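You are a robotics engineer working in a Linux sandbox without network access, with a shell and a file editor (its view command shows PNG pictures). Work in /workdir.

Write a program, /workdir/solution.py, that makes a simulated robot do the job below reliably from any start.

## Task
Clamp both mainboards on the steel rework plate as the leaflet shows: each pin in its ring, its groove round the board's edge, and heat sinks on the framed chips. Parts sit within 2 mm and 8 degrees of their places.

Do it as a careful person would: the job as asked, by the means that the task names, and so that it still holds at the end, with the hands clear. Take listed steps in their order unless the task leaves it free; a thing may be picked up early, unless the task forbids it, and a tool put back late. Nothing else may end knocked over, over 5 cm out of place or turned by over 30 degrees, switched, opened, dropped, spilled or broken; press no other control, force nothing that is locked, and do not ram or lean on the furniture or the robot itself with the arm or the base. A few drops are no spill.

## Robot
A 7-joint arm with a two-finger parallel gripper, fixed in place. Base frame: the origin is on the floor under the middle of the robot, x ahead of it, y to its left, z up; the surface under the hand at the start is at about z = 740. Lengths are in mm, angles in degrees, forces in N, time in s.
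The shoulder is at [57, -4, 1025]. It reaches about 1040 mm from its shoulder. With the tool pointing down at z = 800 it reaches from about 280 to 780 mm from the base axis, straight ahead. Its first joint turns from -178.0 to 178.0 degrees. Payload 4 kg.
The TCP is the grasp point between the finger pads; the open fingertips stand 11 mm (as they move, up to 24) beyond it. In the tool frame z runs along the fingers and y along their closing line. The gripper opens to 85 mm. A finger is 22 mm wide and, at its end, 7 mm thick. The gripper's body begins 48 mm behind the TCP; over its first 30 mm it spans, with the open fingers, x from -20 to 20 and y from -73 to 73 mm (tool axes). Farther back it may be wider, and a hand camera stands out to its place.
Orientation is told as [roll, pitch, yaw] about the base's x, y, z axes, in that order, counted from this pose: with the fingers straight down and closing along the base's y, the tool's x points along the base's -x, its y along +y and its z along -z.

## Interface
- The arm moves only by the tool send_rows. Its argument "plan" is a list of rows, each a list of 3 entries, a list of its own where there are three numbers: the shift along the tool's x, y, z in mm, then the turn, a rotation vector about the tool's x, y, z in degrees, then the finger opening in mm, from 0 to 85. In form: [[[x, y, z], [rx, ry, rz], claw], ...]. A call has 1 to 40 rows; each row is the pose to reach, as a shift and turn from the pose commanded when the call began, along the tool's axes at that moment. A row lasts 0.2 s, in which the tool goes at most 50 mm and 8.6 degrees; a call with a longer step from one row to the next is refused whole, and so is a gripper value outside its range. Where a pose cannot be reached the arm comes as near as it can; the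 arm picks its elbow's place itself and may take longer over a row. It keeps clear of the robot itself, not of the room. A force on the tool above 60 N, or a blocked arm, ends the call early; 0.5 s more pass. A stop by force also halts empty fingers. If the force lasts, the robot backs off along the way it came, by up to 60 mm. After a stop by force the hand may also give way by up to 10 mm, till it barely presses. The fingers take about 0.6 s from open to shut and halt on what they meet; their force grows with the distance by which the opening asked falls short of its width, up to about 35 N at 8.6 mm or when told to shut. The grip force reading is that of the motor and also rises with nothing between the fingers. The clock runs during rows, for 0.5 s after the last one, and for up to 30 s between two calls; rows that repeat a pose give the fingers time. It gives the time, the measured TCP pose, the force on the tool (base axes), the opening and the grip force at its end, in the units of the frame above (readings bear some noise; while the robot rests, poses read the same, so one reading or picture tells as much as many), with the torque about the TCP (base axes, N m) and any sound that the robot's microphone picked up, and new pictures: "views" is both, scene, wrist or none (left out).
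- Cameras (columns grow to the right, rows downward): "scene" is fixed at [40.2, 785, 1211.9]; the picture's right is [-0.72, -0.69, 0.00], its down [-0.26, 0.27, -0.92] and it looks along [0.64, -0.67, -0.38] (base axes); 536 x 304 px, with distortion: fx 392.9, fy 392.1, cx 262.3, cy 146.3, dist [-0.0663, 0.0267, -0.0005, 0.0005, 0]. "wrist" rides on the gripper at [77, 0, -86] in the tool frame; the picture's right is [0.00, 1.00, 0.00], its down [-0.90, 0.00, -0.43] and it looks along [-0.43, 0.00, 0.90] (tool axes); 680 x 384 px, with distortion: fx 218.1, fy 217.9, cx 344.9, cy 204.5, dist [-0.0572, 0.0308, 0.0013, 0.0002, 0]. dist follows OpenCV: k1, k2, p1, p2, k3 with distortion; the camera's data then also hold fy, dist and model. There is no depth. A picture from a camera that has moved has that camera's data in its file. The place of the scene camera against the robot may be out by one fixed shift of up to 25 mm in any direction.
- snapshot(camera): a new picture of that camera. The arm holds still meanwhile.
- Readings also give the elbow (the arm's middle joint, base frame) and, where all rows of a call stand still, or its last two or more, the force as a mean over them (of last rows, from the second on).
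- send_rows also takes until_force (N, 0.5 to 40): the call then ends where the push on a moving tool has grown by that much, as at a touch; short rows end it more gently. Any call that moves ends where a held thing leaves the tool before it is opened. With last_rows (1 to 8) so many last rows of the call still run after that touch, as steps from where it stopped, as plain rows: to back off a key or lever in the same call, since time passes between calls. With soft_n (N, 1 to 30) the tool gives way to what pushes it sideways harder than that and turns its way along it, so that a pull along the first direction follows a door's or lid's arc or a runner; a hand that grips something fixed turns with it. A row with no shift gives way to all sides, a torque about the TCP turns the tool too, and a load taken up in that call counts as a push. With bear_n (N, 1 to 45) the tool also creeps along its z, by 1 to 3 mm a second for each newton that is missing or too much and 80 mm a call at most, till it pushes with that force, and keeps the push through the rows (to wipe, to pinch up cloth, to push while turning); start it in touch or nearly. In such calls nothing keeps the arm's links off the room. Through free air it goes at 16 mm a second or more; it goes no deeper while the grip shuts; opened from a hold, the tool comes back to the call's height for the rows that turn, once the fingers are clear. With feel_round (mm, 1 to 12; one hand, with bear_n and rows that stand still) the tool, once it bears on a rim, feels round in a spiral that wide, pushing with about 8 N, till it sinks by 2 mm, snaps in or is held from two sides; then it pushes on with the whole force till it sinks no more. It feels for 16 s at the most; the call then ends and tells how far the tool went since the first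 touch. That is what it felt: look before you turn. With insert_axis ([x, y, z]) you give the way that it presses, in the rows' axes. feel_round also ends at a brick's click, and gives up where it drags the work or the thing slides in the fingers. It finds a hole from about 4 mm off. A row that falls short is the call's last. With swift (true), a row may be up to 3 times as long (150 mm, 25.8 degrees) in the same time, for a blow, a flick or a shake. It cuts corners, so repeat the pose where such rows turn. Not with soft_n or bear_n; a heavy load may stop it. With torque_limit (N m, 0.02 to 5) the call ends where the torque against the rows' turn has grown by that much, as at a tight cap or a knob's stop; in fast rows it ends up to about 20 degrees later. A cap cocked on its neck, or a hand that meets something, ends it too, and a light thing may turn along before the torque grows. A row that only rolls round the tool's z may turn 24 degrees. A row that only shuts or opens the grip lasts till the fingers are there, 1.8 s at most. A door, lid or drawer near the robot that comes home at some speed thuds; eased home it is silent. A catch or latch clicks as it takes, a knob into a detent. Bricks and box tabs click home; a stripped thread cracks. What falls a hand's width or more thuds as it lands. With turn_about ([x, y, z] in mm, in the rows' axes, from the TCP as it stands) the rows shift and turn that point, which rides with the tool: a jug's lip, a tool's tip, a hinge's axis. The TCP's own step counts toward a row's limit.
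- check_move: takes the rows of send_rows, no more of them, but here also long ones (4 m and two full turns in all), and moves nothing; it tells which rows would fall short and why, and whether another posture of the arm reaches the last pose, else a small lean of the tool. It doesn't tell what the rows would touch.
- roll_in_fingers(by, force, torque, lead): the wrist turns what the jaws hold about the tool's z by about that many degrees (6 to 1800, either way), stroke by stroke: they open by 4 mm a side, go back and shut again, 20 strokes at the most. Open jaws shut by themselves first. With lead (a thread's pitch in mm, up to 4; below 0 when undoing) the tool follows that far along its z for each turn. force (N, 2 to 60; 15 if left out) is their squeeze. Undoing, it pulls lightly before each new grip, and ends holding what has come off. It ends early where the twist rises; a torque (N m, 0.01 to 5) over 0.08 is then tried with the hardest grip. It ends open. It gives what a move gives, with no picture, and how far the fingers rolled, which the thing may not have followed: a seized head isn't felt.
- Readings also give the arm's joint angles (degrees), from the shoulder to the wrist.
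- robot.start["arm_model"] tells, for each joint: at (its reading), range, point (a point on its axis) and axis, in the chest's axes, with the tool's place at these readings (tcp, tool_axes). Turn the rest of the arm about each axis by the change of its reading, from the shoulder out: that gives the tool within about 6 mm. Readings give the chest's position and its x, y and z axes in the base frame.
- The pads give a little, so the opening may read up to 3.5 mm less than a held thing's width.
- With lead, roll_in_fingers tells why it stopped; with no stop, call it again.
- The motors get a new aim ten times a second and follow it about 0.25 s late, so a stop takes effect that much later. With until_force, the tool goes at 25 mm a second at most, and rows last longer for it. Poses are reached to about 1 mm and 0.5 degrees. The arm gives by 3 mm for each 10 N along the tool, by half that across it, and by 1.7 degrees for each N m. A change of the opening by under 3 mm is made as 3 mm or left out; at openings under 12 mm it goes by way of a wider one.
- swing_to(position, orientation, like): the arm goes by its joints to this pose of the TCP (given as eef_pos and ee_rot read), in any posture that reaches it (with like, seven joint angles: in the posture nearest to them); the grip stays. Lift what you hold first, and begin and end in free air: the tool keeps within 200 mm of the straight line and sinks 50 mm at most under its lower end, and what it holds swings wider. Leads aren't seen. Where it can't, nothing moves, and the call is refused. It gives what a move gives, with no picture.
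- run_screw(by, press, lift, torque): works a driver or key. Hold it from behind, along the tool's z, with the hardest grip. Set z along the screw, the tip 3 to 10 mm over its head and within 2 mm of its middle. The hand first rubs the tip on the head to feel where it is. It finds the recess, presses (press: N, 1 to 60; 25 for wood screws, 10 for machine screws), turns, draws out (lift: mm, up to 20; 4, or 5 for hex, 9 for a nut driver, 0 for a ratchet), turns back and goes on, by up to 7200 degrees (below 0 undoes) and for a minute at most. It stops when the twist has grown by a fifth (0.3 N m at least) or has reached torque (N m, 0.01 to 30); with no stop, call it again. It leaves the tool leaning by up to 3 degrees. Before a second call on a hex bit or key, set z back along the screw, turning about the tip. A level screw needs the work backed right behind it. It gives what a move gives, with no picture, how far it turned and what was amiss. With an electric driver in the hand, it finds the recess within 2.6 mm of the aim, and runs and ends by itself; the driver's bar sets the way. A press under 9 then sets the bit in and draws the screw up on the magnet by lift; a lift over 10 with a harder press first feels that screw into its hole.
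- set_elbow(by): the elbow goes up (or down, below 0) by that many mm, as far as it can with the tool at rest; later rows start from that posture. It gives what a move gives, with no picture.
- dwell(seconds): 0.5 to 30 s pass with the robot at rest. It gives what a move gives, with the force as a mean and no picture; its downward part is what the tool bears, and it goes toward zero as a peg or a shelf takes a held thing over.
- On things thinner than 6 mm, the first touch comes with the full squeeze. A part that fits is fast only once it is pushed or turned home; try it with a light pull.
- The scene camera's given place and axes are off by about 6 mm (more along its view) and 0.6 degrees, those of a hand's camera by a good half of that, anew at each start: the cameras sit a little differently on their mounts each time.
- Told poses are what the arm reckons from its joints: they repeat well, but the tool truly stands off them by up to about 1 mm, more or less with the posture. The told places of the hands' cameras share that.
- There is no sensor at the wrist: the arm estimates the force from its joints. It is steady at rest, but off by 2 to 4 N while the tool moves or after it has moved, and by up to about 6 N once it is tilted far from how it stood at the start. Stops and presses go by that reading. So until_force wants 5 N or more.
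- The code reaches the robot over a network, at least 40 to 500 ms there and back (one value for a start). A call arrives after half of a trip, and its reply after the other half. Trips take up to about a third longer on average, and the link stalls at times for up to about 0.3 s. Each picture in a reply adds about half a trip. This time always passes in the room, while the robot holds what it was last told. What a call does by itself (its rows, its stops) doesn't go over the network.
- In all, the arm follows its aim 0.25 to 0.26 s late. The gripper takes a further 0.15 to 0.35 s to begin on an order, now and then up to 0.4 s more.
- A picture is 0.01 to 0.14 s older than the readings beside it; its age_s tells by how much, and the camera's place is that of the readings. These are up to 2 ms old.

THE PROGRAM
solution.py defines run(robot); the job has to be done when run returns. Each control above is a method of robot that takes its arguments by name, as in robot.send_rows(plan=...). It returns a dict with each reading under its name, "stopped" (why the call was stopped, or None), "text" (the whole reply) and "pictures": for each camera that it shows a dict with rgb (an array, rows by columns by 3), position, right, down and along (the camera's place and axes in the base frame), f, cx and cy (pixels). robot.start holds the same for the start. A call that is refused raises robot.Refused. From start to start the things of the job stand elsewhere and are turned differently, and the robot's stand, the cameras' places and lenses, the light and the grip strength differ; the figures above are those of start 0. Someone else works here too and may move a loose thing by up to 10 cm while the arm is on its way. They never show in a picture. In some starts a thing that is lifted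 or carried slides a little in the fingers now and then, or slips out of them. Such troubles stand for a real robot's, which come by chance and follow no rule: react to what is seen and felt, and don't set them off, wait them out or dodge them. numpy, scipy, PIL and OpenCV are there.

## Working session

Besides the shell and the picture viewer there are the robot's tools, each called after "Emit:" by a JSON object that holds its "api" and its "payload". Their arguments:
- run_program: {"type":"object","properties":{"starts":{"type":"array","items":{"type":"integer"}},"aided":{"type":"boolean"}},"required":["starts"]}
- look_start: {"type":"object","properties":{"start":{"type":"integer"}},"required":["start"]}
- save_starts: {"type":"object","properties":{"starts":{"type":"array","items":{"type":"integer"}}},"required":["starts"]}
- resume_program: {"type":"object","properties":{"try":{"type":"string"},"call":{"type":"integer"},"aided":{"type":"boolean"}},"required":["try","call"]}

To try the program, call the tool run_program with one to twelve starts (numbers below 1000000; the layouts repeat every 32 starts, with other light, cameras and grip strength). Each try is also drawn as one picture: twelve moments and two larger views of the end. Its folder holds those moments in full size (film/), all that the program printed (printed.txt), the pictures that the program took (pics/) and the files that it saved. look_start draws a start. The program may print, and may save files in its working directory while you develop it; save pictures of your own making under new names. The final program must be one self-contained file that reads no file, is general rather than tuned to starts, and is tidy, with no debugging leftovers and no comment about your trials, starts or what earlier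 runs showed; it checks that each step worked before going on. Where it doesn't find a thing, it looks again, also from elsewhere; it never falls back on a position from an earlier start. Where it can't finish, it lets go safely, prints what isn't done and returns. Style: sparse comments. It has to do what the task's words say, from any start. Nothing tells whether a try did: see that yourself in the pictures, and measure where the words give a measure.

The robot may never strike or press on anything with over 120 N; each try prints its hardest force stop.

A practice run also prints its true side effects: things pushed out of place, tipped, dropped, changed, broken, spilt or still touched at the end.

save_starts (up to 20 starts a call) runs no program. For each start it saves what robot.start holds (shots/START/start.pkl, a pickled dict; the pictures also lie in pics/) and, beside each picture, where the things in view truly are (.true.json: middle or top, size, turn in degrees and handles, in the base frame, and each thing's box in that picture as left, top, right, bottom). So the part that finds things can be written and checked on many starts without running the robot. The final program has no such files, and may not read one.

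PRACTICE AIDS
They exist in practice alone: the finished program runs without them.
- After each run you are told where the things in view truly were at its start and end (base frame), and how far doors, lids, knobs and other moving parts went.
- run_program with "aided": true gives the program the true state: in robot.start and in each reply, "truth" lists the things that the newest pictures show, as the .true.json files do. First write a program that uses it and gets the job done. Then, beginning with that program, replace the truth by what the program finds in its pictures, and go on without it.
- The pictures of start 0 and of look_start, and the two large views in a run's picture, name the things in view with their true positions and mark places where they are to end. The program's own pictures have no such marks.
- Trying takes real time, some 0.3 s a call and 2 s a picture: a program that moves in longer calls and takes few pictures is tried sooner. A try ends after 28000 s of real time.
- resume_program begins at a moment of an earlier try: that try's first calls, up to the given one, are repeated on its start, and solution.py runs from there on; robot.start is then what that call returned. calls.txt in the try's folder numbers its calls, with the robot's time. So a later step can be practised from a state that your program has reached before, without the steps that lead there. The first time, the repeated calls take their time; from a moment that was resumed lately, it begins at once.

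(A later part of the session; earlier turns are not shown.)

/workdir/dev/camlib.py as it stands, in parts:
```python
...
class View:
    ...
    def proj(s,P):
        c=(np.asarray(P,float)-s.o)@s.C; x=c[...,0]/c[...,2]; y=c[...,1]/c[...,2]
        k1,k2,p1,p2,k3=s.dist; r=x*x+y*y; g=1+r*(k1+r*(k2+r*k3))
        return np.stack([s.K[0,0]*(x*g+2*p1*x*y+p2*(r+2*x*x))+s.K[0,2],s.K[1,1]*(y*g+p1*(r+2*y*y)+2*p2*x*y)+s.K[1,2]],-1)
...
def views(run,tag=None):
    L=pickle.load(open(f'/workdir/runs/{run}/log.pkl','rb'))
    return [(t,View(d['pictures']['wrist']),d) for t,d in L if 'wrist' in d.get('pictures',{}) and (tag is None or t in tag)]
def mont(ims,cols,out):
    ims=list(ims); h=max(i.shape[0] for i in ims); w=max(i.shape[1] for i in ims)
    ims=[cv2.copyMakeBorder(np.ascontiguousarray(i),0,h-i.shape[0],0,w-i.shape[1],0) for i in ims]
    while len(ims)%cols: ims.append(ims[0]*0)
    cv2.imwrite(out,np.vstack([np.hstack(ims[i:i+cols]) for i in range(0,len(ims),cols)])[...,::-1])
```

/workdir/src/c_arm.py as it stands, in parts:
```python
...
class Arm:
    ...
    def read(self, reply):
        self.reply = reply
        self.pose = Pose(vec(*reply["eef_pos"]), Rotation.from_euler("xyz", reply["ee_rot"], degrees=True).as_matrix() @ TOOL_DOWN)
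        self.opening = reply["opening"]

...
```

View /workdir/runs/008_start4/film.png

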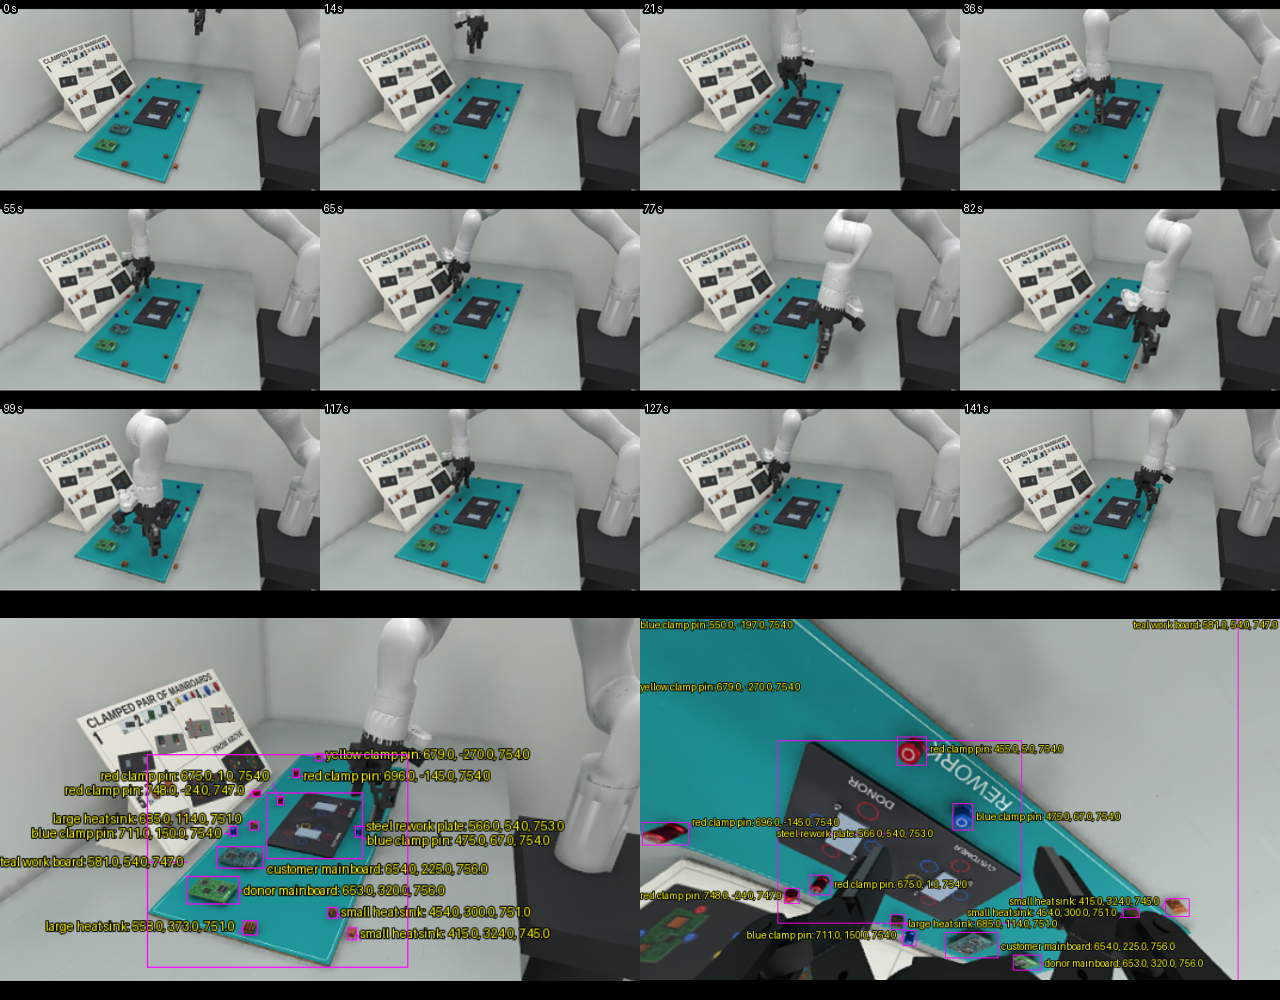

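```bash
cd /workdir && cat runs/008_start4/printed.txt | head -50; ls runs/008_start4 runs/008_start4/pics | head -90; cat dev/base.py | head -30
```

```text
survey 9.4 True 5 [-5.  0. -6. -0.  3.  0. -3.] -34.8
survey 11.6 True 5 [-1.  0. -4.  0.  3. -0. -1.] -23.5
survey 14.5 True 8 [-1. -0. -3.  0.  2. -0. -1.] 10.9
survey 16.7 True 5 [-3.  0. -3.  0.  1. -0. -1.] 17.9
plate 21.2 True 16 [ 13.   1.  23.   1. -18.   2.  15.] -117.8
plate 24.7 True 11 [ 0.  0.  1. -0. -1.  0.  1.] -52.9
plate 28.5 True 13 [-17.   3. -26.  -0.  21.   2. -17.] 35.3
plate 31.9 True 11 [-24.   9. -45.  -1.  40.   9. -30.] 103.2
customer mainboard 36.2 True 15 [ -9.   1. -16.  -1.  14.   1. -10.] -10.1
customer mainboard 41.0 True 18 [-22.   7. -38.  -1.  54.  11. -42.] 78.0
donor mainboard 45.7 True 17 [ -8.   2. -17.  -1.  15.   1. -10.] -9.7
donor mainboard 50.5 True 18 [  7.   0.  12.   0. -17.   1.  13.] -106.6
red clamp pin 54.8 True 15 [ -6.   1. -12.  -1.  11.   1.  -7.] -7.2
red clamp pin 59.6 True 18 [  8.   0.  15.   0. -22.   2.  16.] -103.5
red clamp pin 67.8 True 31 [-21.   7. -40.  -1.  53.  11. -37.] 83.3
small heat sink 71.7 True 13 [-17.   3. -24.  -1.  23.   3. -22.] -21.8
small heat sink 77.1 True 21 [-36.  15. -57.  -2.  63.  22. -55.] 95.1
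small heat sink 86.2 True 35 [  6.   0.   8.   0. -11.   1.  10.] -110.0
large heat sink 90.0 True 13 [-10.   2. -18.  -0.  17.   1. -12.] -12.2
large heat sink 94.9 True 18 [-23.   7. -40.  -1.  56.  12. -43.] 77.0
large heat sink 99.1 True 15 [-13.   2. -23.  -1.  21.   2. -16.] -15.7
large heat sink 104.0 True 18 [  5.   0.   8.   0. -14.   1.  12.] -108.1
yellow clamp pin 108.0 True 14 [ -7.   1. -14.  -0.  13.   1.  -8.] -8.5
yellow clamp pin 112.8 True 18 [-20.   6. -37.  -1.  49.   9. -36.] 84.4
red clamp pin 117.3 True 16 [ -8.   1. -18.  -0.  16.   1. -10.] -9.9
red clamp pin 122.1 True 18 [  5.  -0.  10.   1. -14.   0.  11.] -109.0
red clamp pin 130.3 True 31 [-22.   8. -44.  -1.  57.  13. -39.] 81.3
blue clamp pin 134.9 True 17 [-18.   2. -24.  -1.  22.   2. -22.] -22.0
blue clamp pin 140.4 True 21 [ 13.   0.  17.   1. -23.   2.  23.] -126.9
                                                                                                                                                                                                                                                                                                                                                                                                                                                                                                                                                                                                                                                                                                                                                                                                                                                                                                                                                                                                                                                                                                                                                                                                                                                                                                                                                                                                                                                                                                                                                                                               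                                                                                                                                                                                                                                                                                                                                                                                                                                                                                                                                                                                                                                                                                                                                                                                                                                                                                                                                                                                                                                                                                                                                                                                                                                                                                                                                                                                                                                                                                                                         
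runs/008_start4:
calls.txt
film
film.png
log.pkl
pics
printed.txt
solution.py

runs/008_start4/pics:
000_scene.json
000_scene.png
000_wrist.json
000_wrist.png
003_wrist.json
003_wrist.png
004_wrist.json
004_wrist.png
005_wrist.json
005_wrist.png
007_wrist.json
007_wrist.png
008_wrist.json
008_wrist.png
010_wrist.json
010_wrist.png
011_wrist.json
011_wrist.png
013_wrist.json
013_wrist.png
014_wrist.json
014_wrist.png
016_wrist.json
016_wrist.png
017_wrist.json
017_wrist.png
019_wrist.json
019_wrist.png
020_wrist.json
020_wrist.png
022_wrist.json
022_wrist.png
025_wrist.json
025_wrist.png
026_wrist.json
026_wrist.png
028_wrist.json
028_wrist.png
032_wrist.json
032_wrist.png
033_wrist.json
033_wrist.png
035_wrist.json
035_wrist.png
036_wrist.json
036_wrist.png
038_wrist.json
038_wrist.png
039_wrist.json
039_wrist.png
041_wrist.json
041_wrist.png
042_wrist.json
042_wrist.png
044_wrist.json
044_wrist.png
047_wrist.json
047_wrist.png
048_wrist.json
048_wrist.png
050_wrist.json
050_wrist.png
import numpy as np, pickle, cv2
from scipy.spatial.transform import Rotation as Rot
np.set_printoptions(precision=2,suppress=True,linewidth=200)
R0=np.diag([-1.,1,-1])
def rpy(r): return Rot.from_euler('xyz',r,degrees=True).as_matrix()@R0
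def torpy(R): return Rot.from_matrix(R@R0).as_euler('xyz',degrees=True)
def Rz(a): return Rot.from_euler('z',a,degrees=True).as_matrix()
def Ry(a): return Rot.from_euler('y',a,degrees=True).as_matrix()
class A:
    def __init__(s,robot):
        s.r=robot; s.log=[]; s.take(robot.start); s.p=s.mp.copy(); s.R=s.mR.copy(); s.claw=85
    def take(s,d,tag=''):
        s.d=d
        if 'eef_pos' in d:
            s.mp=np.array(d['eef_pos'],float); s.mR=rpy(d['ee_rot'])
        s.log.append((tag,d))
    def go(s,p,R=None,claw=None,step=40,hold=0,tag='',**k):
        R=s.R if R is None else R; claw=s.claw if claw is None else claw
        p=np.array(p,float)
        d=s.R.T@(p-s.p); w=Rot.from_matrix(s.R.T@R).as_rotvec(degrees=True)
        n=int(max(1,np.ceil(np.linalg.norm(d)/step),np.ceil(np.linalg.norm(w)/8)))
        rows=[[list(d*i/n),list(w*i/n),claw] for i in range(1,n+1)]
        rows+=[rows[-1]]*hold
        r=s.r.send_rows(plan=rows,**k); s.take(r,tag); s.claw=claw
        err=s.mp-p
        if r['stopped'] or np.linalg.norm(err)>4: s.p=s.mp.copy(); s.R=R if r['stopped'] else s.mR.copy()
        else: s.p=p; s.R=R
        if tag: print(tag,'t',r['clock'],'at',s.mp,'err',err,'F',r['force'],'op',r['opening'],r['grip_force'],(r['stopped'] or '')[:40],r.get('sound',''))
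        return r
    def swing(s,p,R,like=None):
```

```bash
cd /workdir && cat > /tmp/a.py <<'E'
exec(open('dev/camlib.py').read())
V=views('008_start4',['survey','plate'])
mont([v.rgb for t,v,d in V],2,'/tmp/a.png')
E
python /tmp/a.py
```

```text
(no output)
```

View /tmp/a.png

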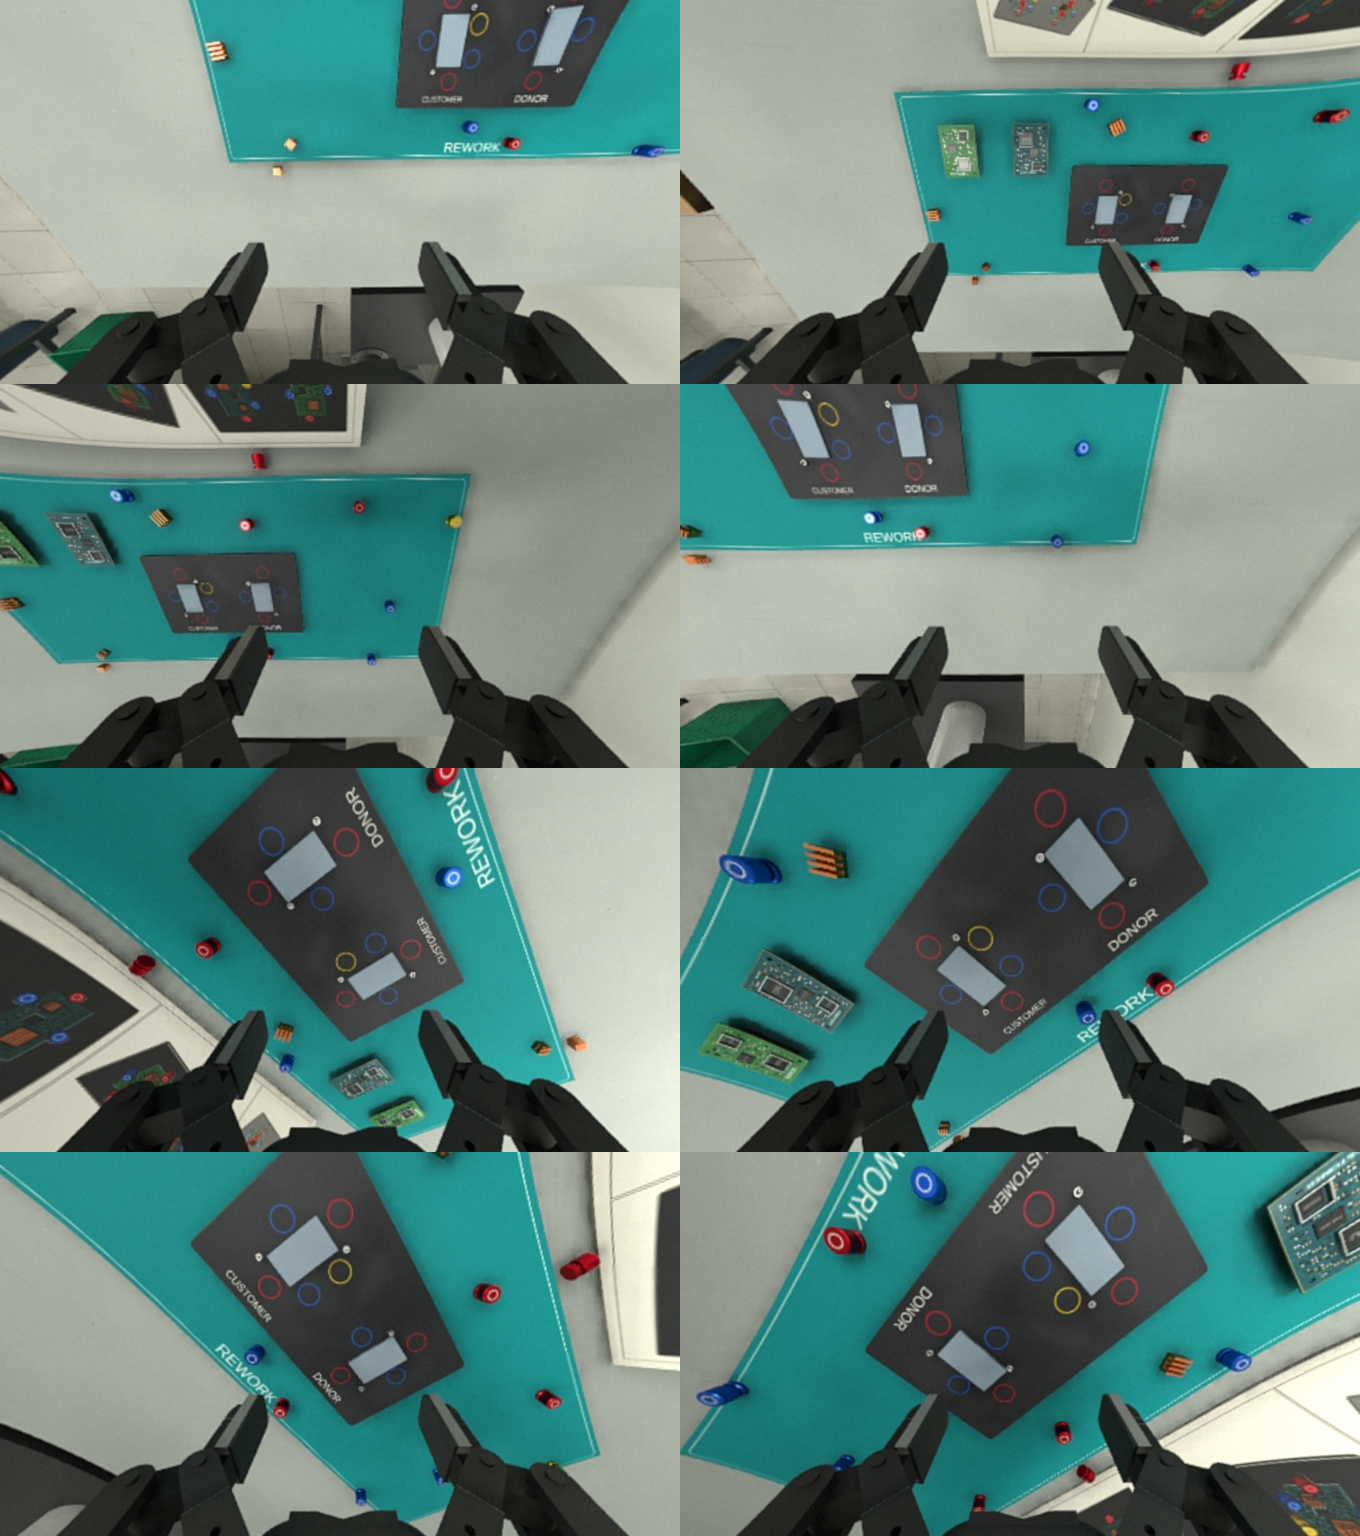

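```bash
cd /workdir && cat > /tmp/a.py <<'E'
exec(open('dev/camlib.py').read())
ims=[]
for s in (4,10,20,27,28,29):
    for t,v,d in views(f'008_start{s}'):
        if d.get('info') and d['info']['tilt']:
            u=v.proj(np.array(d['info']['centre'])); u=np.round(u).astype(int)
            im=cv2.copyMakeBorder(v.rgb,40,40,40,40,0)[u[1]+10:u[1]+70,u[0]+10:u[0]+70]
            im=cv2.resize(im,None,fx=3.5,fy=3.5,interpolation=cv2.INTER_CUBIC)
            cv2.putText(im,f"{s} {d['info']['tilt']} {d['info']['yaw']}",(2,12),0,.45,(255,255,0))
            ims.append(im)
print(len(ims))
mont(ims,6,'/tmp/a.png')
E
python /tmp/a.py
```

```text
33
```

View /tmp/a.png

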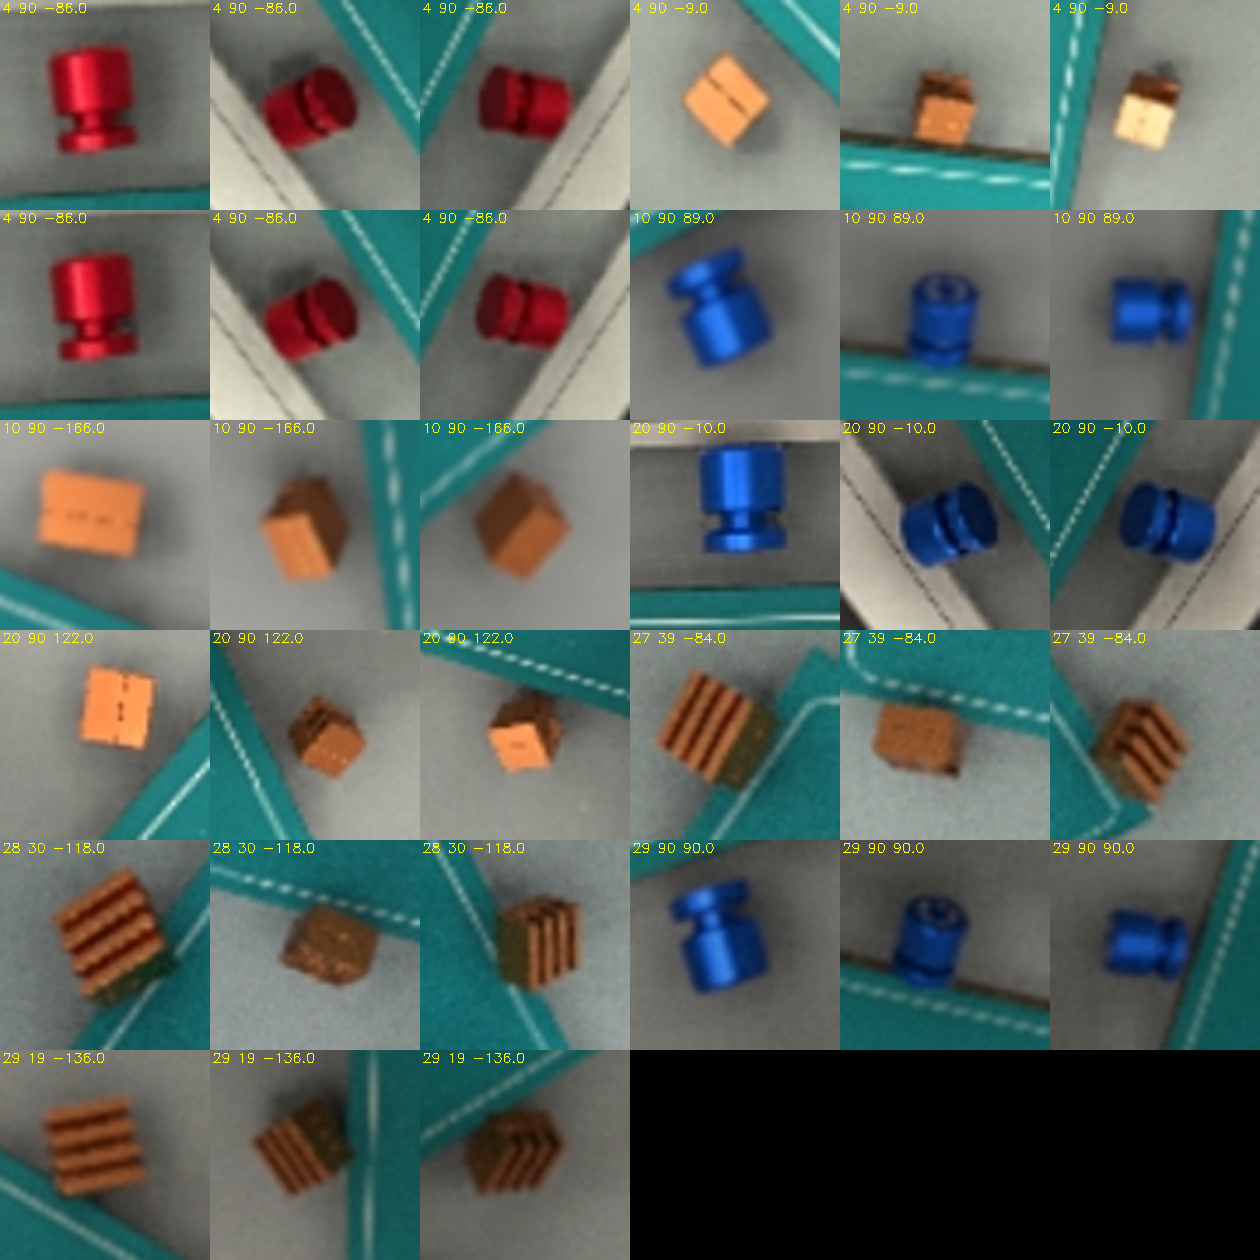

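```bash
cd /workdir && cat > /tmp/a.py <<'E'
exec(open('dev/camlib.py').read())
ims=[]
for s in (4,10,20,27,28,29):
    n=0
    for t,v,d in views(f'008_start{s}'):
        if d.get('info') and not d['info']['tilt'] and 'board' not in t and n<8:
            n+=1
            u=v.proj(np.array(d['info']['centre'])); u=np.round(u).astype(int)
            im=cv2.copyMakeBorder(v.rgb,40,40,40,40,0)[u[1]+15:u[1]+65,u[0]+15:u[0]+65]
            im=cv2.resize(im,None,fx=3.4,fy=3.4,interpolation=cv2.INTER_CUBIC)
            cv2.putText(im,f"{s} {d['info']['yaw']}",(2,12),0,.45,(255,255,0))
            ims.append(im)
print(len(ims))
mont(ims,8,'/tmp/a.png')
for t,v,d in views('006_start16'): print(t,d.get('eef_pos'),d.get('opening'))
E
python /tmp/a.py
```

```text
48
 [459.0, 34.8, 1072.7] 85.2
pre [665.4, 235.3, 803.8] 58.0
grip [664.6, 235.1, 773.5] 46.0
lift [664.5, 235.7, 818.7] 46.0
hover [575.0, 121.5, 795.0] 46.0
hover [574.4, 121.0, 783.3] 46.0
seat [574.8, 121.1, 775.4] 46.0
up [575.1, 121.4, 820.6] 55.9
pre [674.7, -37.2, 808.9] 27.1
grip [674.8, -36.6, 779.3] 14.8
lift [675.2, -36.7, 823.6] 14.8
hover [621.6, 126.9, 805.1] 14.8
pintouch [621.7, 127.0, 785.6] 14.8
in [614.3, 127.3, 785.5] 14.8
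up [614.1, 126.8, 830.8] 22.1
pre [545.5, 323.7, 805.1] 28.1
grip [545.5, 323.9, 775.3] 16.1
lift [545.7, 324.4, 819.9] 16.1
hover [590.3, 127.8, 809.7] 16.1
hover [590.3, 128.1, 791.6] 16.1
sinktouch [590.9, 128.1, 788.0] 16.1
up [589.8, 128.3, 832.4] 21.1
up [590.2, 50.8, 832.1] 84.8
side [499.7, 119.3, 830.1] 84.8
```

View /tmp/a.png

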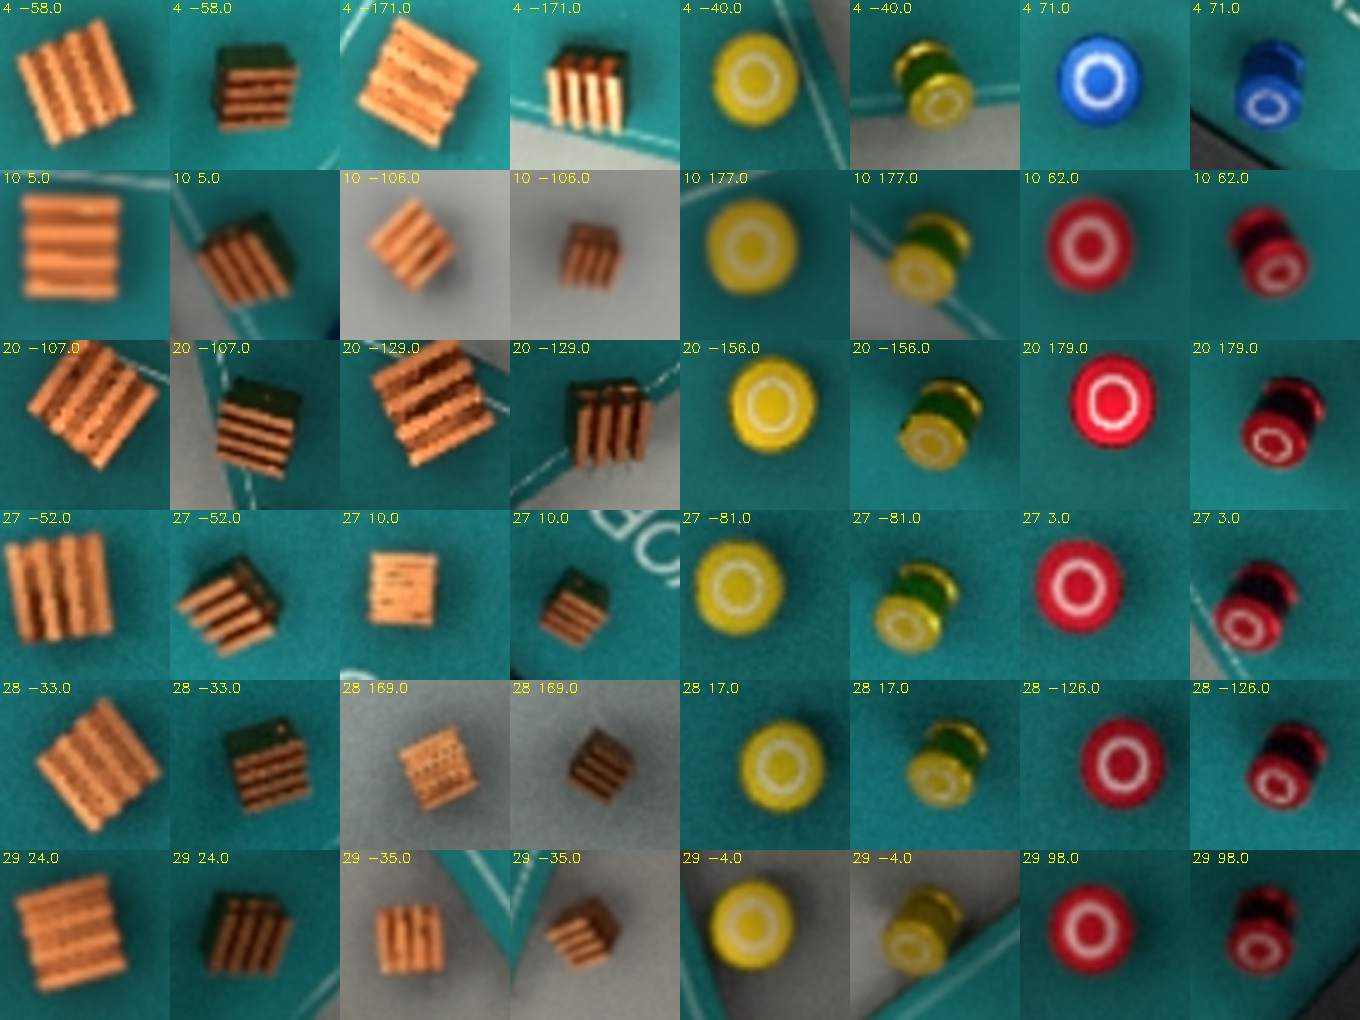

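```bash
cd /workdir && cat > /tmp/a.py <<'E'
exec(open('dev/camlib.py').read())
V=views('006_start16')
ims=[cv2.resize(V[i][1].rgb[130:330,230:460],None,fx=2,fy=2,interpolation=cv2.INTER_CUBIC) for i in (3,5,6,8,11,12,15,19,20)]
mont(ims,3,'/tmp/a.png')
E
python /tmp/a.py
```

```text
(no output)
```

View /tmp/a.png

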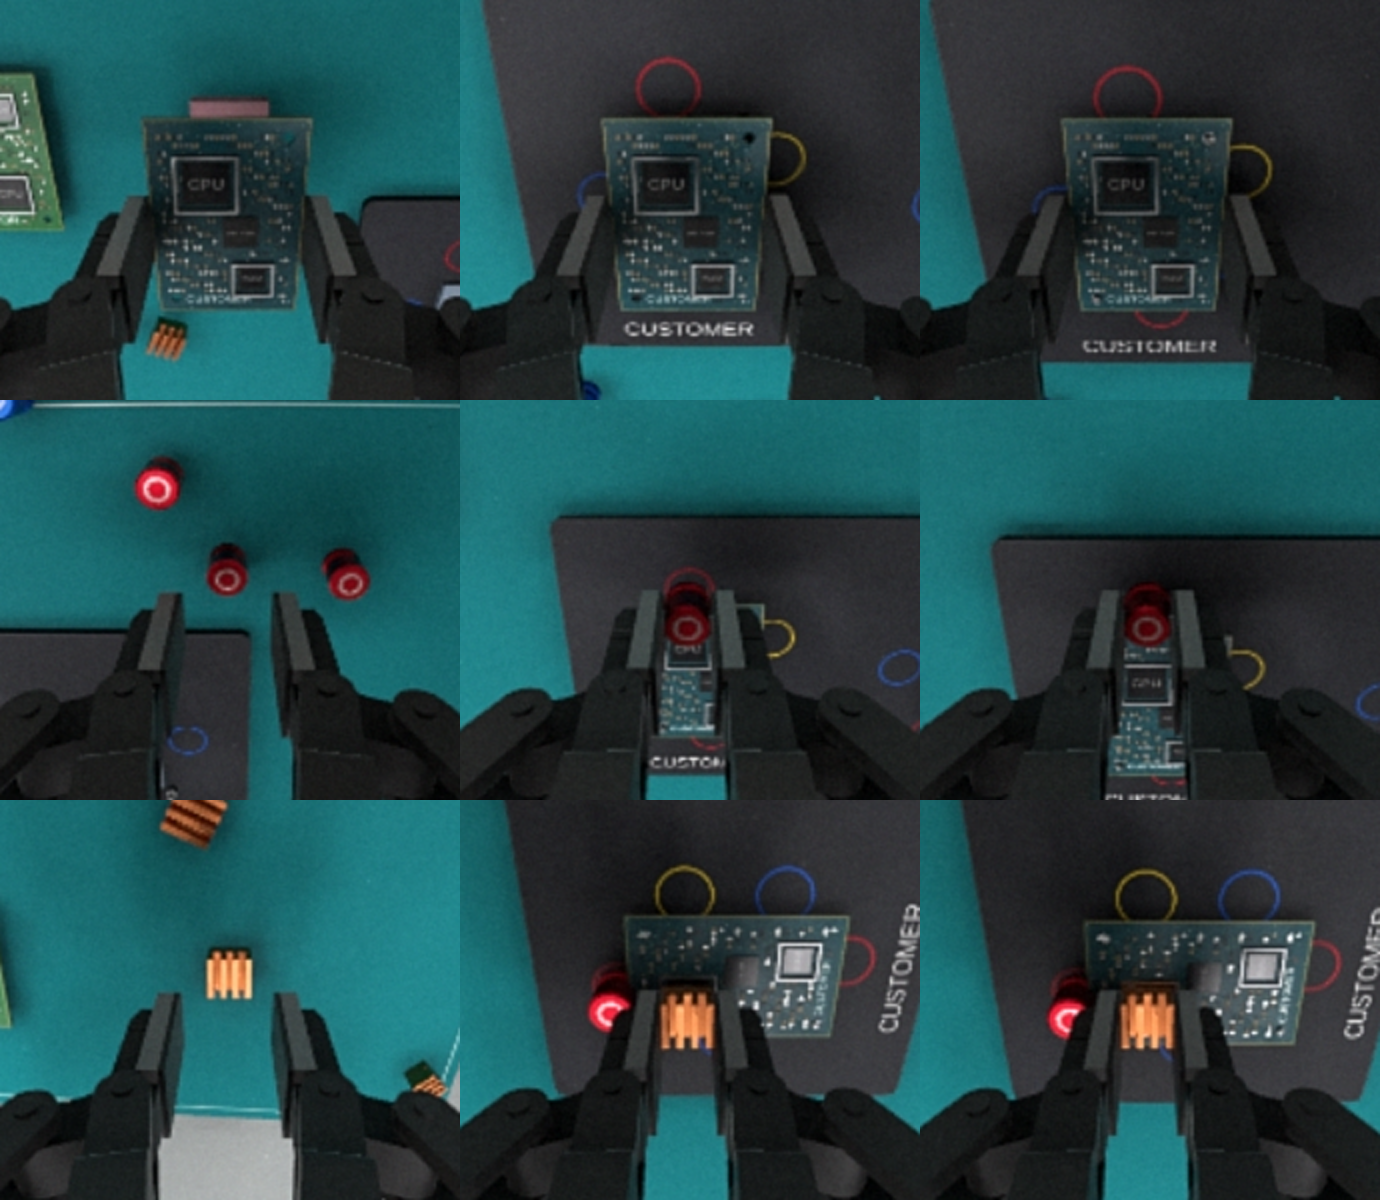

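```bash
cd /workdir && cat > /tmp/a.py <<'E'
exec(open('dev/camlib.py').read())
V=views('004_start0')
for i,(t,v,d) in enumerate(V): print(i,t,d.get('eef_pos'),d.get('ee_rot'))
mont([cv2.resize(v.rgb,None,fx=.5,fy=.5,interpolation=cv2.INTER_AREA) for t,v,d in V],4,'/tmp/a.png')
E
python /tmp/a.py; ls pics
```

```text
0  [412.5, 104.3, 1091.7] [-0.1, -0.1, 0.1]
1 leaf None None
2 leafU None None
3 leafL None None
4 leafU None None
5 leafL None None
6 plate None None
7 plate None None
8 cust None None
9 don None None
10 sink None None
11 pin None None
12 pinside None None
a.png
b.png
m_scene.png
m_wrist.png
```

View /tmp/a.png

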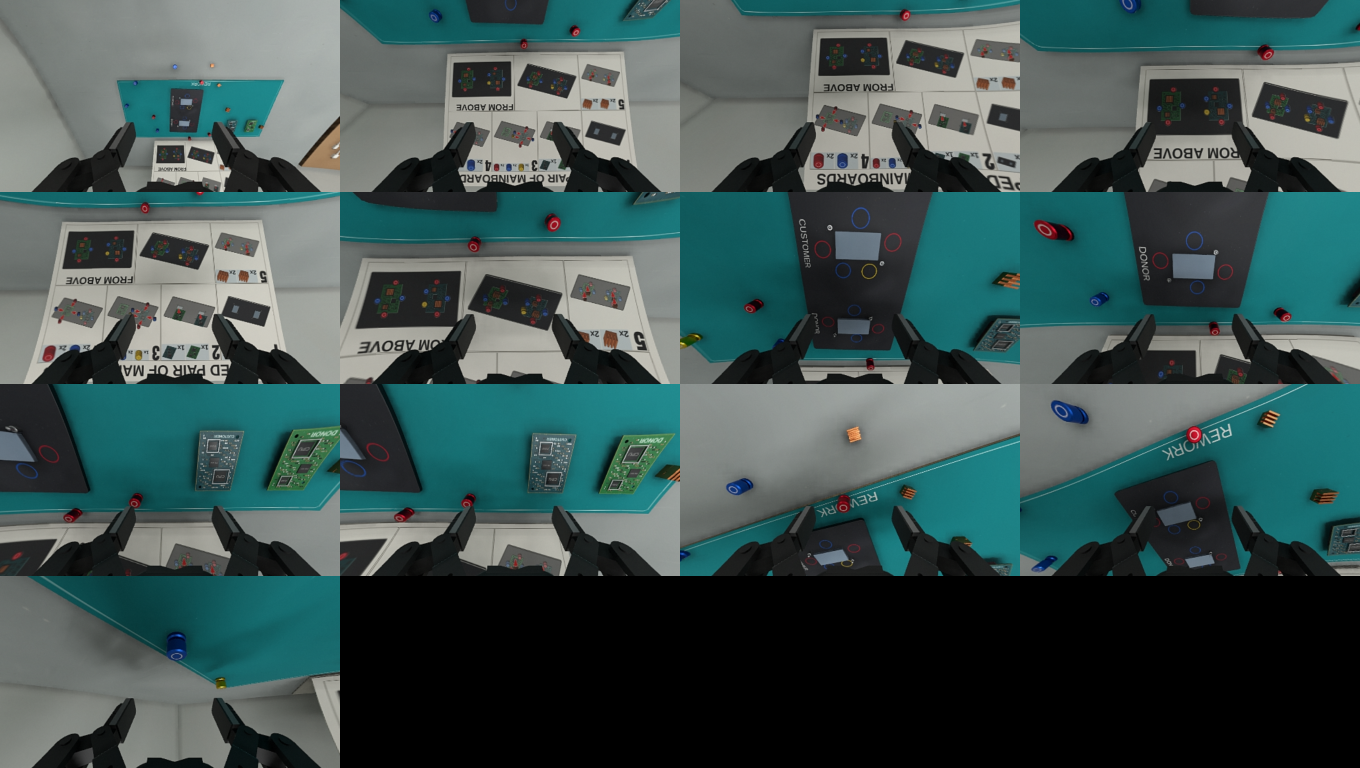

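```bash
cd /workdir && cat > /tmp/a.py <<'E'
exec(open('dev/camlib.py').read())
V=views('004_start0')
a=V[3][1].rgb[150:280,240:470][::-1,::-1]; b=V[5][1].rgb[150:280,30:260][::-1,::-1]
g=lambda x:np.clip((cv2.resize(x,None,fx=5,fy=5,interpolation=cv2.INTER_LANCZOS4)/255.)**.7*300,0,255).astype(np.uint8)
mont([g(a),g(b)],1,'/tmp/a.png')
E
python /tmp/a.py
```

```text
(no output)
```

View /tmp/a.png

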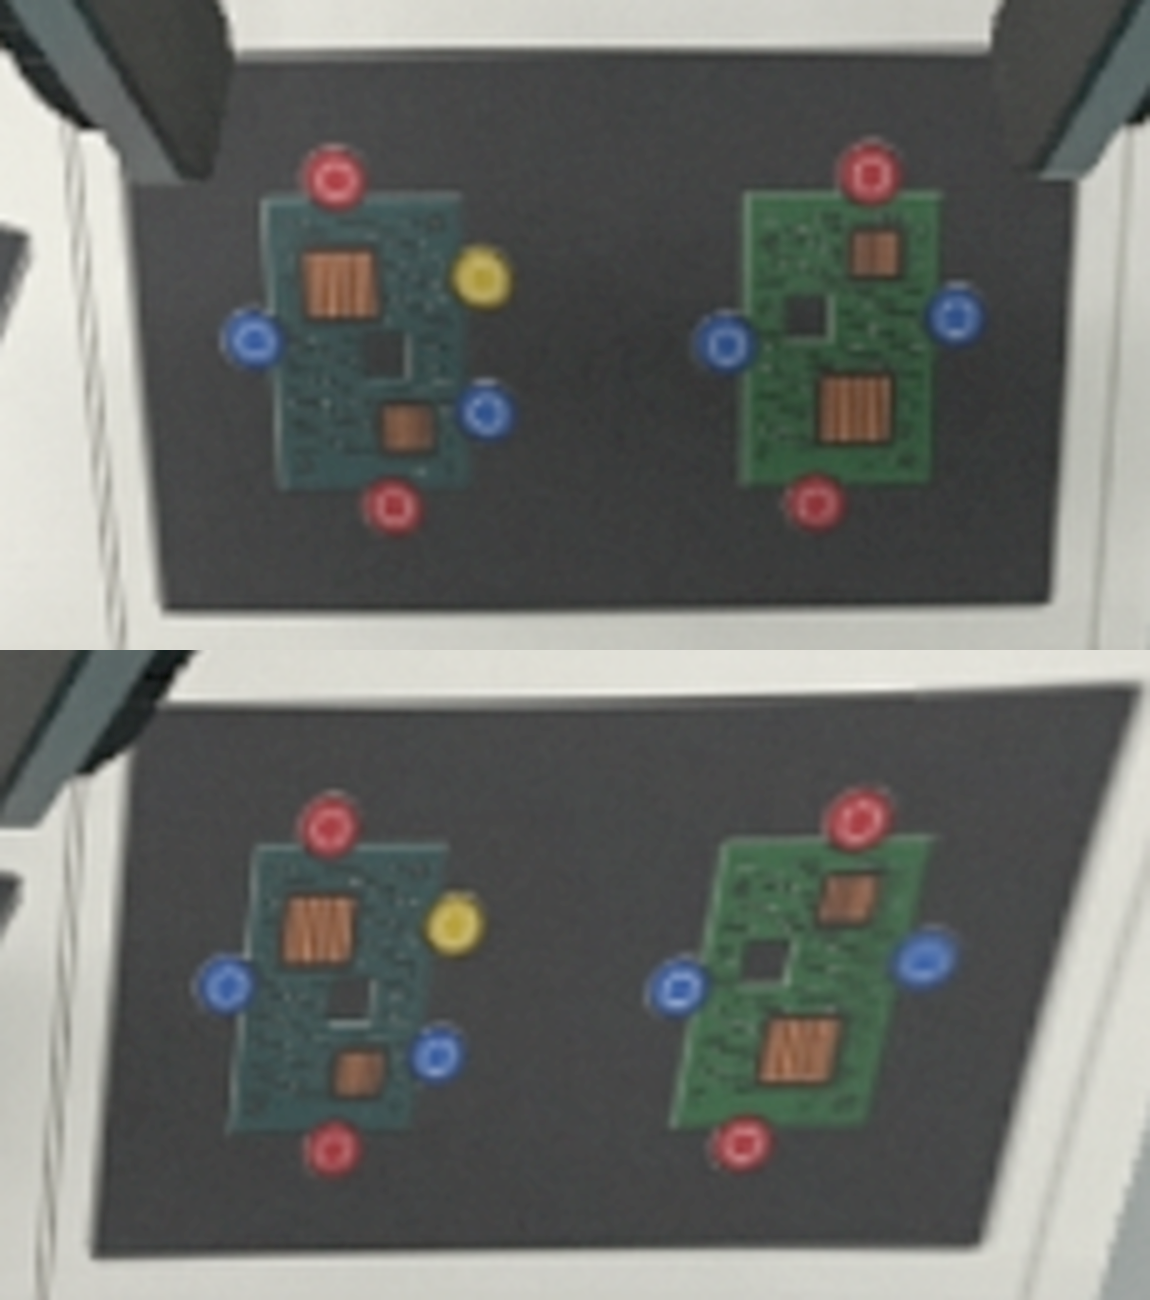

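```bash
cd /workdir && cat > /tmp/a.py <<'E'
exec(open('dev/camlib.py').read())
import json
for s in range(32):
    d=pickle.load(open(f'shots/{s}/start.pkl','rb')); v=View(d['pictures']['wrist'])
    T=json.load(open(f'shots/{s}/pics/000_wrist.true.json'))['things']
    f=v.rgb.astype(float); r,g,b=f[...,0],f[...,1],f[...,2]
    teal=(r<.5*np.minimum(g,b))&(np.abs(g-b)<.25*g)&(g>40)
    grey=(f.max(2)-f.min(2)<.2*f.max(2))&(g>90)
    near=cv2.dilate(teal.astype(np.uint8),np.ones((31,31)))>0
    t=np.median(f[teal],0); y=np.median(f[grey&near],0)
    pl=[x for x in T if 'plate' in x['name']]; cu=[x for x in T if 'custom' in x['name']]
    print(s,teal.sum(),t,y,'G/B',round(t[1]/t[2],3),round(y[1]/y[2],3),'R/G',round(t[0]/t[1],2),round(y[0]/y[1],3),d['eef_pos'],d['ee_rot'][2],[(p['centre'][:2],p['yaw']) for p in pl+cu])
for t,v,d in views('008_start28'):
    f=v.rgb.astype(float); r,g,b=f[...,0],f[...,1],f[...,2]
    teal=(r<.5*np.minimum(g,b))&(np.abs(g-b)<.25*g)&(g>40)
    print(np.median(f[teal],0),v.w['age_s'] if 'age_s' in v.w else '',end='; ')
print(v.w.keys(), d.keys())
E
python /tmp/a.py
```

```text
0 25356 [ 28. 121. 124.] [145. 153. 149.] G/B 0.976 1.027 R/G 0.23 0.948 [412.5, 104.3, 1091.7] 0.1 [([589.0, 157.0], -2.0), ([665.0, 385.0], -90.0)]
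1 31166 [ 26. 121. 125.] [142. 149. 147.] G/B 0.968 1.014 R/G 0.21 0.953 [475.5, 263.2, 1043.8] 0.0 [([631.0, 72.0], -15.0), ([712.0, 209.0], -91.0)]
2 30064 [ 28. 121. 124.] [146. 150. 147.] G/B 0.976 1.02 R/G 0.23 0.973 [481.2, -135.3, 1060.3] 0.0 [([625.0, 115.0], -90.0), ([715.0, 285.0], -90.0)]
3 27901 [ 25. 111. 108.] [137. 136. 127.] G/B 1.028 1.071 R/G 0.23 1.007 [452.7, 300.6, 1057.3] 0.0 [([625.0, 65.0], -90.0), ([715.0, 235.0], -90.0)]
4 37396 [ 38. 149. 145.] [166. 172. 161.] G/B 1.028 1.068 R/G 0.26 0.965 [476.7, -260.9, 1024.8] 0.0 [([566.0, 54.0], -89.0), ([654.0, 225.0], -89.0)]
5 32693 [ 38. 158. 164.] [186. 193. 191.] G/B 0.963 1.01 R/G 0.24 0.964 [507.5, -194.0, 1013.6] 0.1 [([675.0, 15.0], -90.0), ([765.0, 185.0], -90.0)]
6 28209 [ 33. 136. 138.] [152. 157. 152.] G/B 0.986 1.033 R/G 0.24 0.968 [395.2, -232.2, 984.8] 0.0 [([575.0, 115.0], -90.0), ([665.0, 285.0], -90.0)]
7 29574 [ 26. 122. 127.] [138. 148. 148.] G/B 0.961 1.0 R/G 0.21 0.932 [381.2, 245.4, 1002.8] 0.0 [([556.0, 112.0], -76.0), ([665.0, 285.0], -90.0)]
8 21763 [ 24. 113. 119.] [128. 135. 135.] G/B 0.95 1.0 R/G 0.21 0.948 [364.1, 281.0, 1079.7] -0.1 [([577.0, 120.0], -90.0), ([668.0, 290.0], -90.0)]
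9 40074 [ 34. 143. 150.] [166. 179. 179.] G/B 0.953 1.0 R/G 0.24 0.927 [502.0, -207.8, 1057.3] 0.0 [([608.0, -6.0], 172.0), ([665.0, 135.0], -90.0)]
10 28234 [ 32. 128. 129.] [154. 157. 151.] G/B 0.992 1.04 R/G 0.25 0.981 [456.5, -53.4, 1083.5] 0.1 [([557.0, -23.0], -4.0), ([669.0, 214.0], -90.0)]
11 21322 [ 26. 125. 130.] [141. 149. 147.] G/B 0.962 1.014 R/G 0.21 0.946 [322.6, 310.9, 1084.6] 0.0 [([556.0, 21.0], -89.0), ([644.0, 193.0], -89.0)]
12 25146 [ 23. 102. 102.] [124. 122. 117.] G/B 1.0 1.043 R/G 0.23 1.016 [453.0, 78.4, 1050.0] 0.1 [([625.0, 65.0], -90.0), ([715.0, 235.0], -90.0)]
13 27092 [20. 97. 97.] [118. 123. 116.] G/B 1.0 1.06 R/G 0.21 0.959 [458.2, -36.8, 1040.6] 0.0 [([625.0, 15.0], -90.0), ([715.0, 185.0], -90.0)]
14 44032 [ 26. 113. 116.] [134. 139. 136.] G/B 0.974 1.022 R/G 0.23 0.964 [509.7, -189.0, 995.7] 0.0 [([656.0, 3.0], -177.0), ([715.0, 185.0], -90.0)]
15 25909 [ 28. 130. 129.] [149. 155. 147.] G/B 1.008 1.054 R/G 0.22 0.961 [428.7, -165.7, 1056.7] 0.0 [([656.0, 48.0], 134.0), ([715.0, 235.0], -90.0)]
16 29698 [ 25. 113. 118.] [135. 139. 138.] G/B 0.958 1.007 R/G 0.22 0.971 [459.0, 34.8, 1072.7] 0.0 [([575.0, 65.0], -90.0), ([665.0, 235.0], -90.0)]
17 41220 [ 26. 118. 119.] [136. 142. 136.] G/B 0.992 1.044 R/G 0.22 0.958 [524.2, 144.3, 1001.3] 0.0 [([625.0, 65.0], -90.0), ([715.0, 235.0], -90.0)]
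18 49133 [ 26. 128. 130.] [143. 154. 151.] G/B 0.985 1.02 R/G 0.2 0.929 [514.2, 284.0, 987.8] 0.0 [([575.0, 15.0], -90.0), ([665.0, 185.0], -90.0)]
19 18041 [ 33. 144. 145.] [169. 177. 171.] G/B 0.993 1.035 R/G 0.23 0.955 [275.0, -377.4, 1076.3] 0.1 [([593.0, -169.0], 8.0), ([665.0, -15.0], -90.0)]
20 24776 [ 34. 138. 137.] [167. 167. 159.] G/B 1.007 1.05 R/G 0.25 1.0 [351.9, -296.1, 1028.5] 0.0 [([575.0, 65.0], -90.0), ([665.0, 235.0], -90.0)]
21 37426 [ 31. 125. 126.] [151. 154. 148.] G/B 0.992 1.041 R/G 0.25 0.981 [506.6, -102.2, 1060.5] 0.1 [([575.0, 15.0], -90.0), ([665.0, 185.0], -90.0)]
22 26826 [ 27. 127. 135.] [143. 153. 154.] G/B 0.941 0.994 R/G 0.21 0.935 [372.9, 270.2, 1035.1] 0.0 [([575.0, 115.0], -90.0), ([665.0, 285.0], -90.0)]
23 26361 [ 21. 106. 105.] [120. 127. 119.] G/B 1.01 1.067 R/G 0.2 0.945 [341.8, 307.4, 1011.8] 0.1 [([570.0, 81.0], -171.0), ([665.0, 235.0], -90.0)]
24 33379 [ 35. 134. 134.] [157. 154. 147.] G/B 1.0 1.048 R/G 0.26 1.019 [488.1, -258.9, 993.6] 0.0 [([558.0, 122.0], -89.0), ([646.0, 294.0], -89.0)]
25 32032 [ 34. 134. 140.] [157. 163. 164.] G/B 0.957 0.994 R/G 0.25 0.963 [472.9, -267.9, 1073.3] 0.0 [([575.0, 65.0], -90.0), ([665.0, 235.0], -90.0)]
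26 27533 [ 32. 139. 134.] [154. 159. 147.] G/B 1.037 1.082 R/G 0.23 0.969 [415.5, 197.2, 1071.5] 0.0 [([571.0, 25.0], -89.0), ([658.0, 197.0], -89.0)]
27 18349 [ 31. 143. 143.] [163. 173. 166.] G/B 1.0 1.042 R/G 0.22 0.942 [254.0, 359.3, 1020.6] 0.0 [([575.0, 115.0], -90.0), ([665.0, 285.0], -90.0)]
28 55026 [ 23. 107. 109.] [126. 135. 132.] G/B 0.982 1.023 R/G 0.21 0.933 [542.1, -45.8, 1002.5] 0.1 [([579.0, 102.0], -90.0), ([667.0, 273.0], -90.0)]
29 30867 [ 24. 106. 105.] [127. 127. 119.] G/B 1.01 1.067 R/G 0.23 1.0 [429.3, 165.0, 1027.5] 0.1 [([575.0, 165.0], -90.0), ([665.0, 335.0], -90.0)]
30 28748 [ 24. 118. 122.] [137. 140. 138.] G/B 0.967 1.014 R/G 0.2 0.979 [461.8, 223.3, 998.0] 0.1 [([675.0, 15.0], -90.0), ([765.0, 185.0], -90.0)]
31 27425 [ 31. 137. 141.] [156. 161. 158.] G/B 0.972 1.019 R/G 0.23 0.969 [430.3, 162.5, 1011.1] -0.2 [([624.0, 82.0], -90.0), ([714.0, 252.0], -90.0)]
[ 23. 107. 109.] 0.043; [ 26. 122. 125.] 0.024; [ 23. 111. 113.] 0.041; [ 25. 109. 112.] 0.027; [ 29. 127. 130.] 0.038; [ 22. 105. 107.] 0.05; [ 22. 108. 110.] 0.047; [ 25. 120. 123.] 0.051; [ 23. 115. 117.] 0.022; [ 21. 101. 103.] 0.021; [ 19.  98. 100.] 0.025; [ 26. 120. 123.] 0.033; [ 28. 122. 125.] 0.031; [ 20. 103. 105.] 0.038; [ 24. 112. 114.] 0.025; [ 21. 109. 111.] 0.048; [ 24. 111. 113.] 0.034; [ 21. 103. 106.] 0.031; [ 24. 117. 120.] 0.023; [ 23. 119. 122.] 0.049; [ 21. 101. 103.] 0.025; [ 22. 101. 103.] 0.043; [ 21. 103. 105.] 0.03; [ 24. 108. 110.] 0.048; [ 22. 107. 110.] 0.046; [ 23. 111. 114.] 0.029; dict_keys(['position', 'right', 'down', 'along', 'f', 'cx', 'cy', 'fy', 'dist', 'model', 'age_s', 'rgb']) dict_keys(['stopped', 'text', 'clock', 'eef_pos', 'ee_rot', 'force', 'mean force', 'moment', 'opening', 'grip_force', 'joint angles', 'elbow', "joints allow a turn about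 the tool's z of", 'chest position', 'chest axes', 'truth', 'pictures', 'info'])
```

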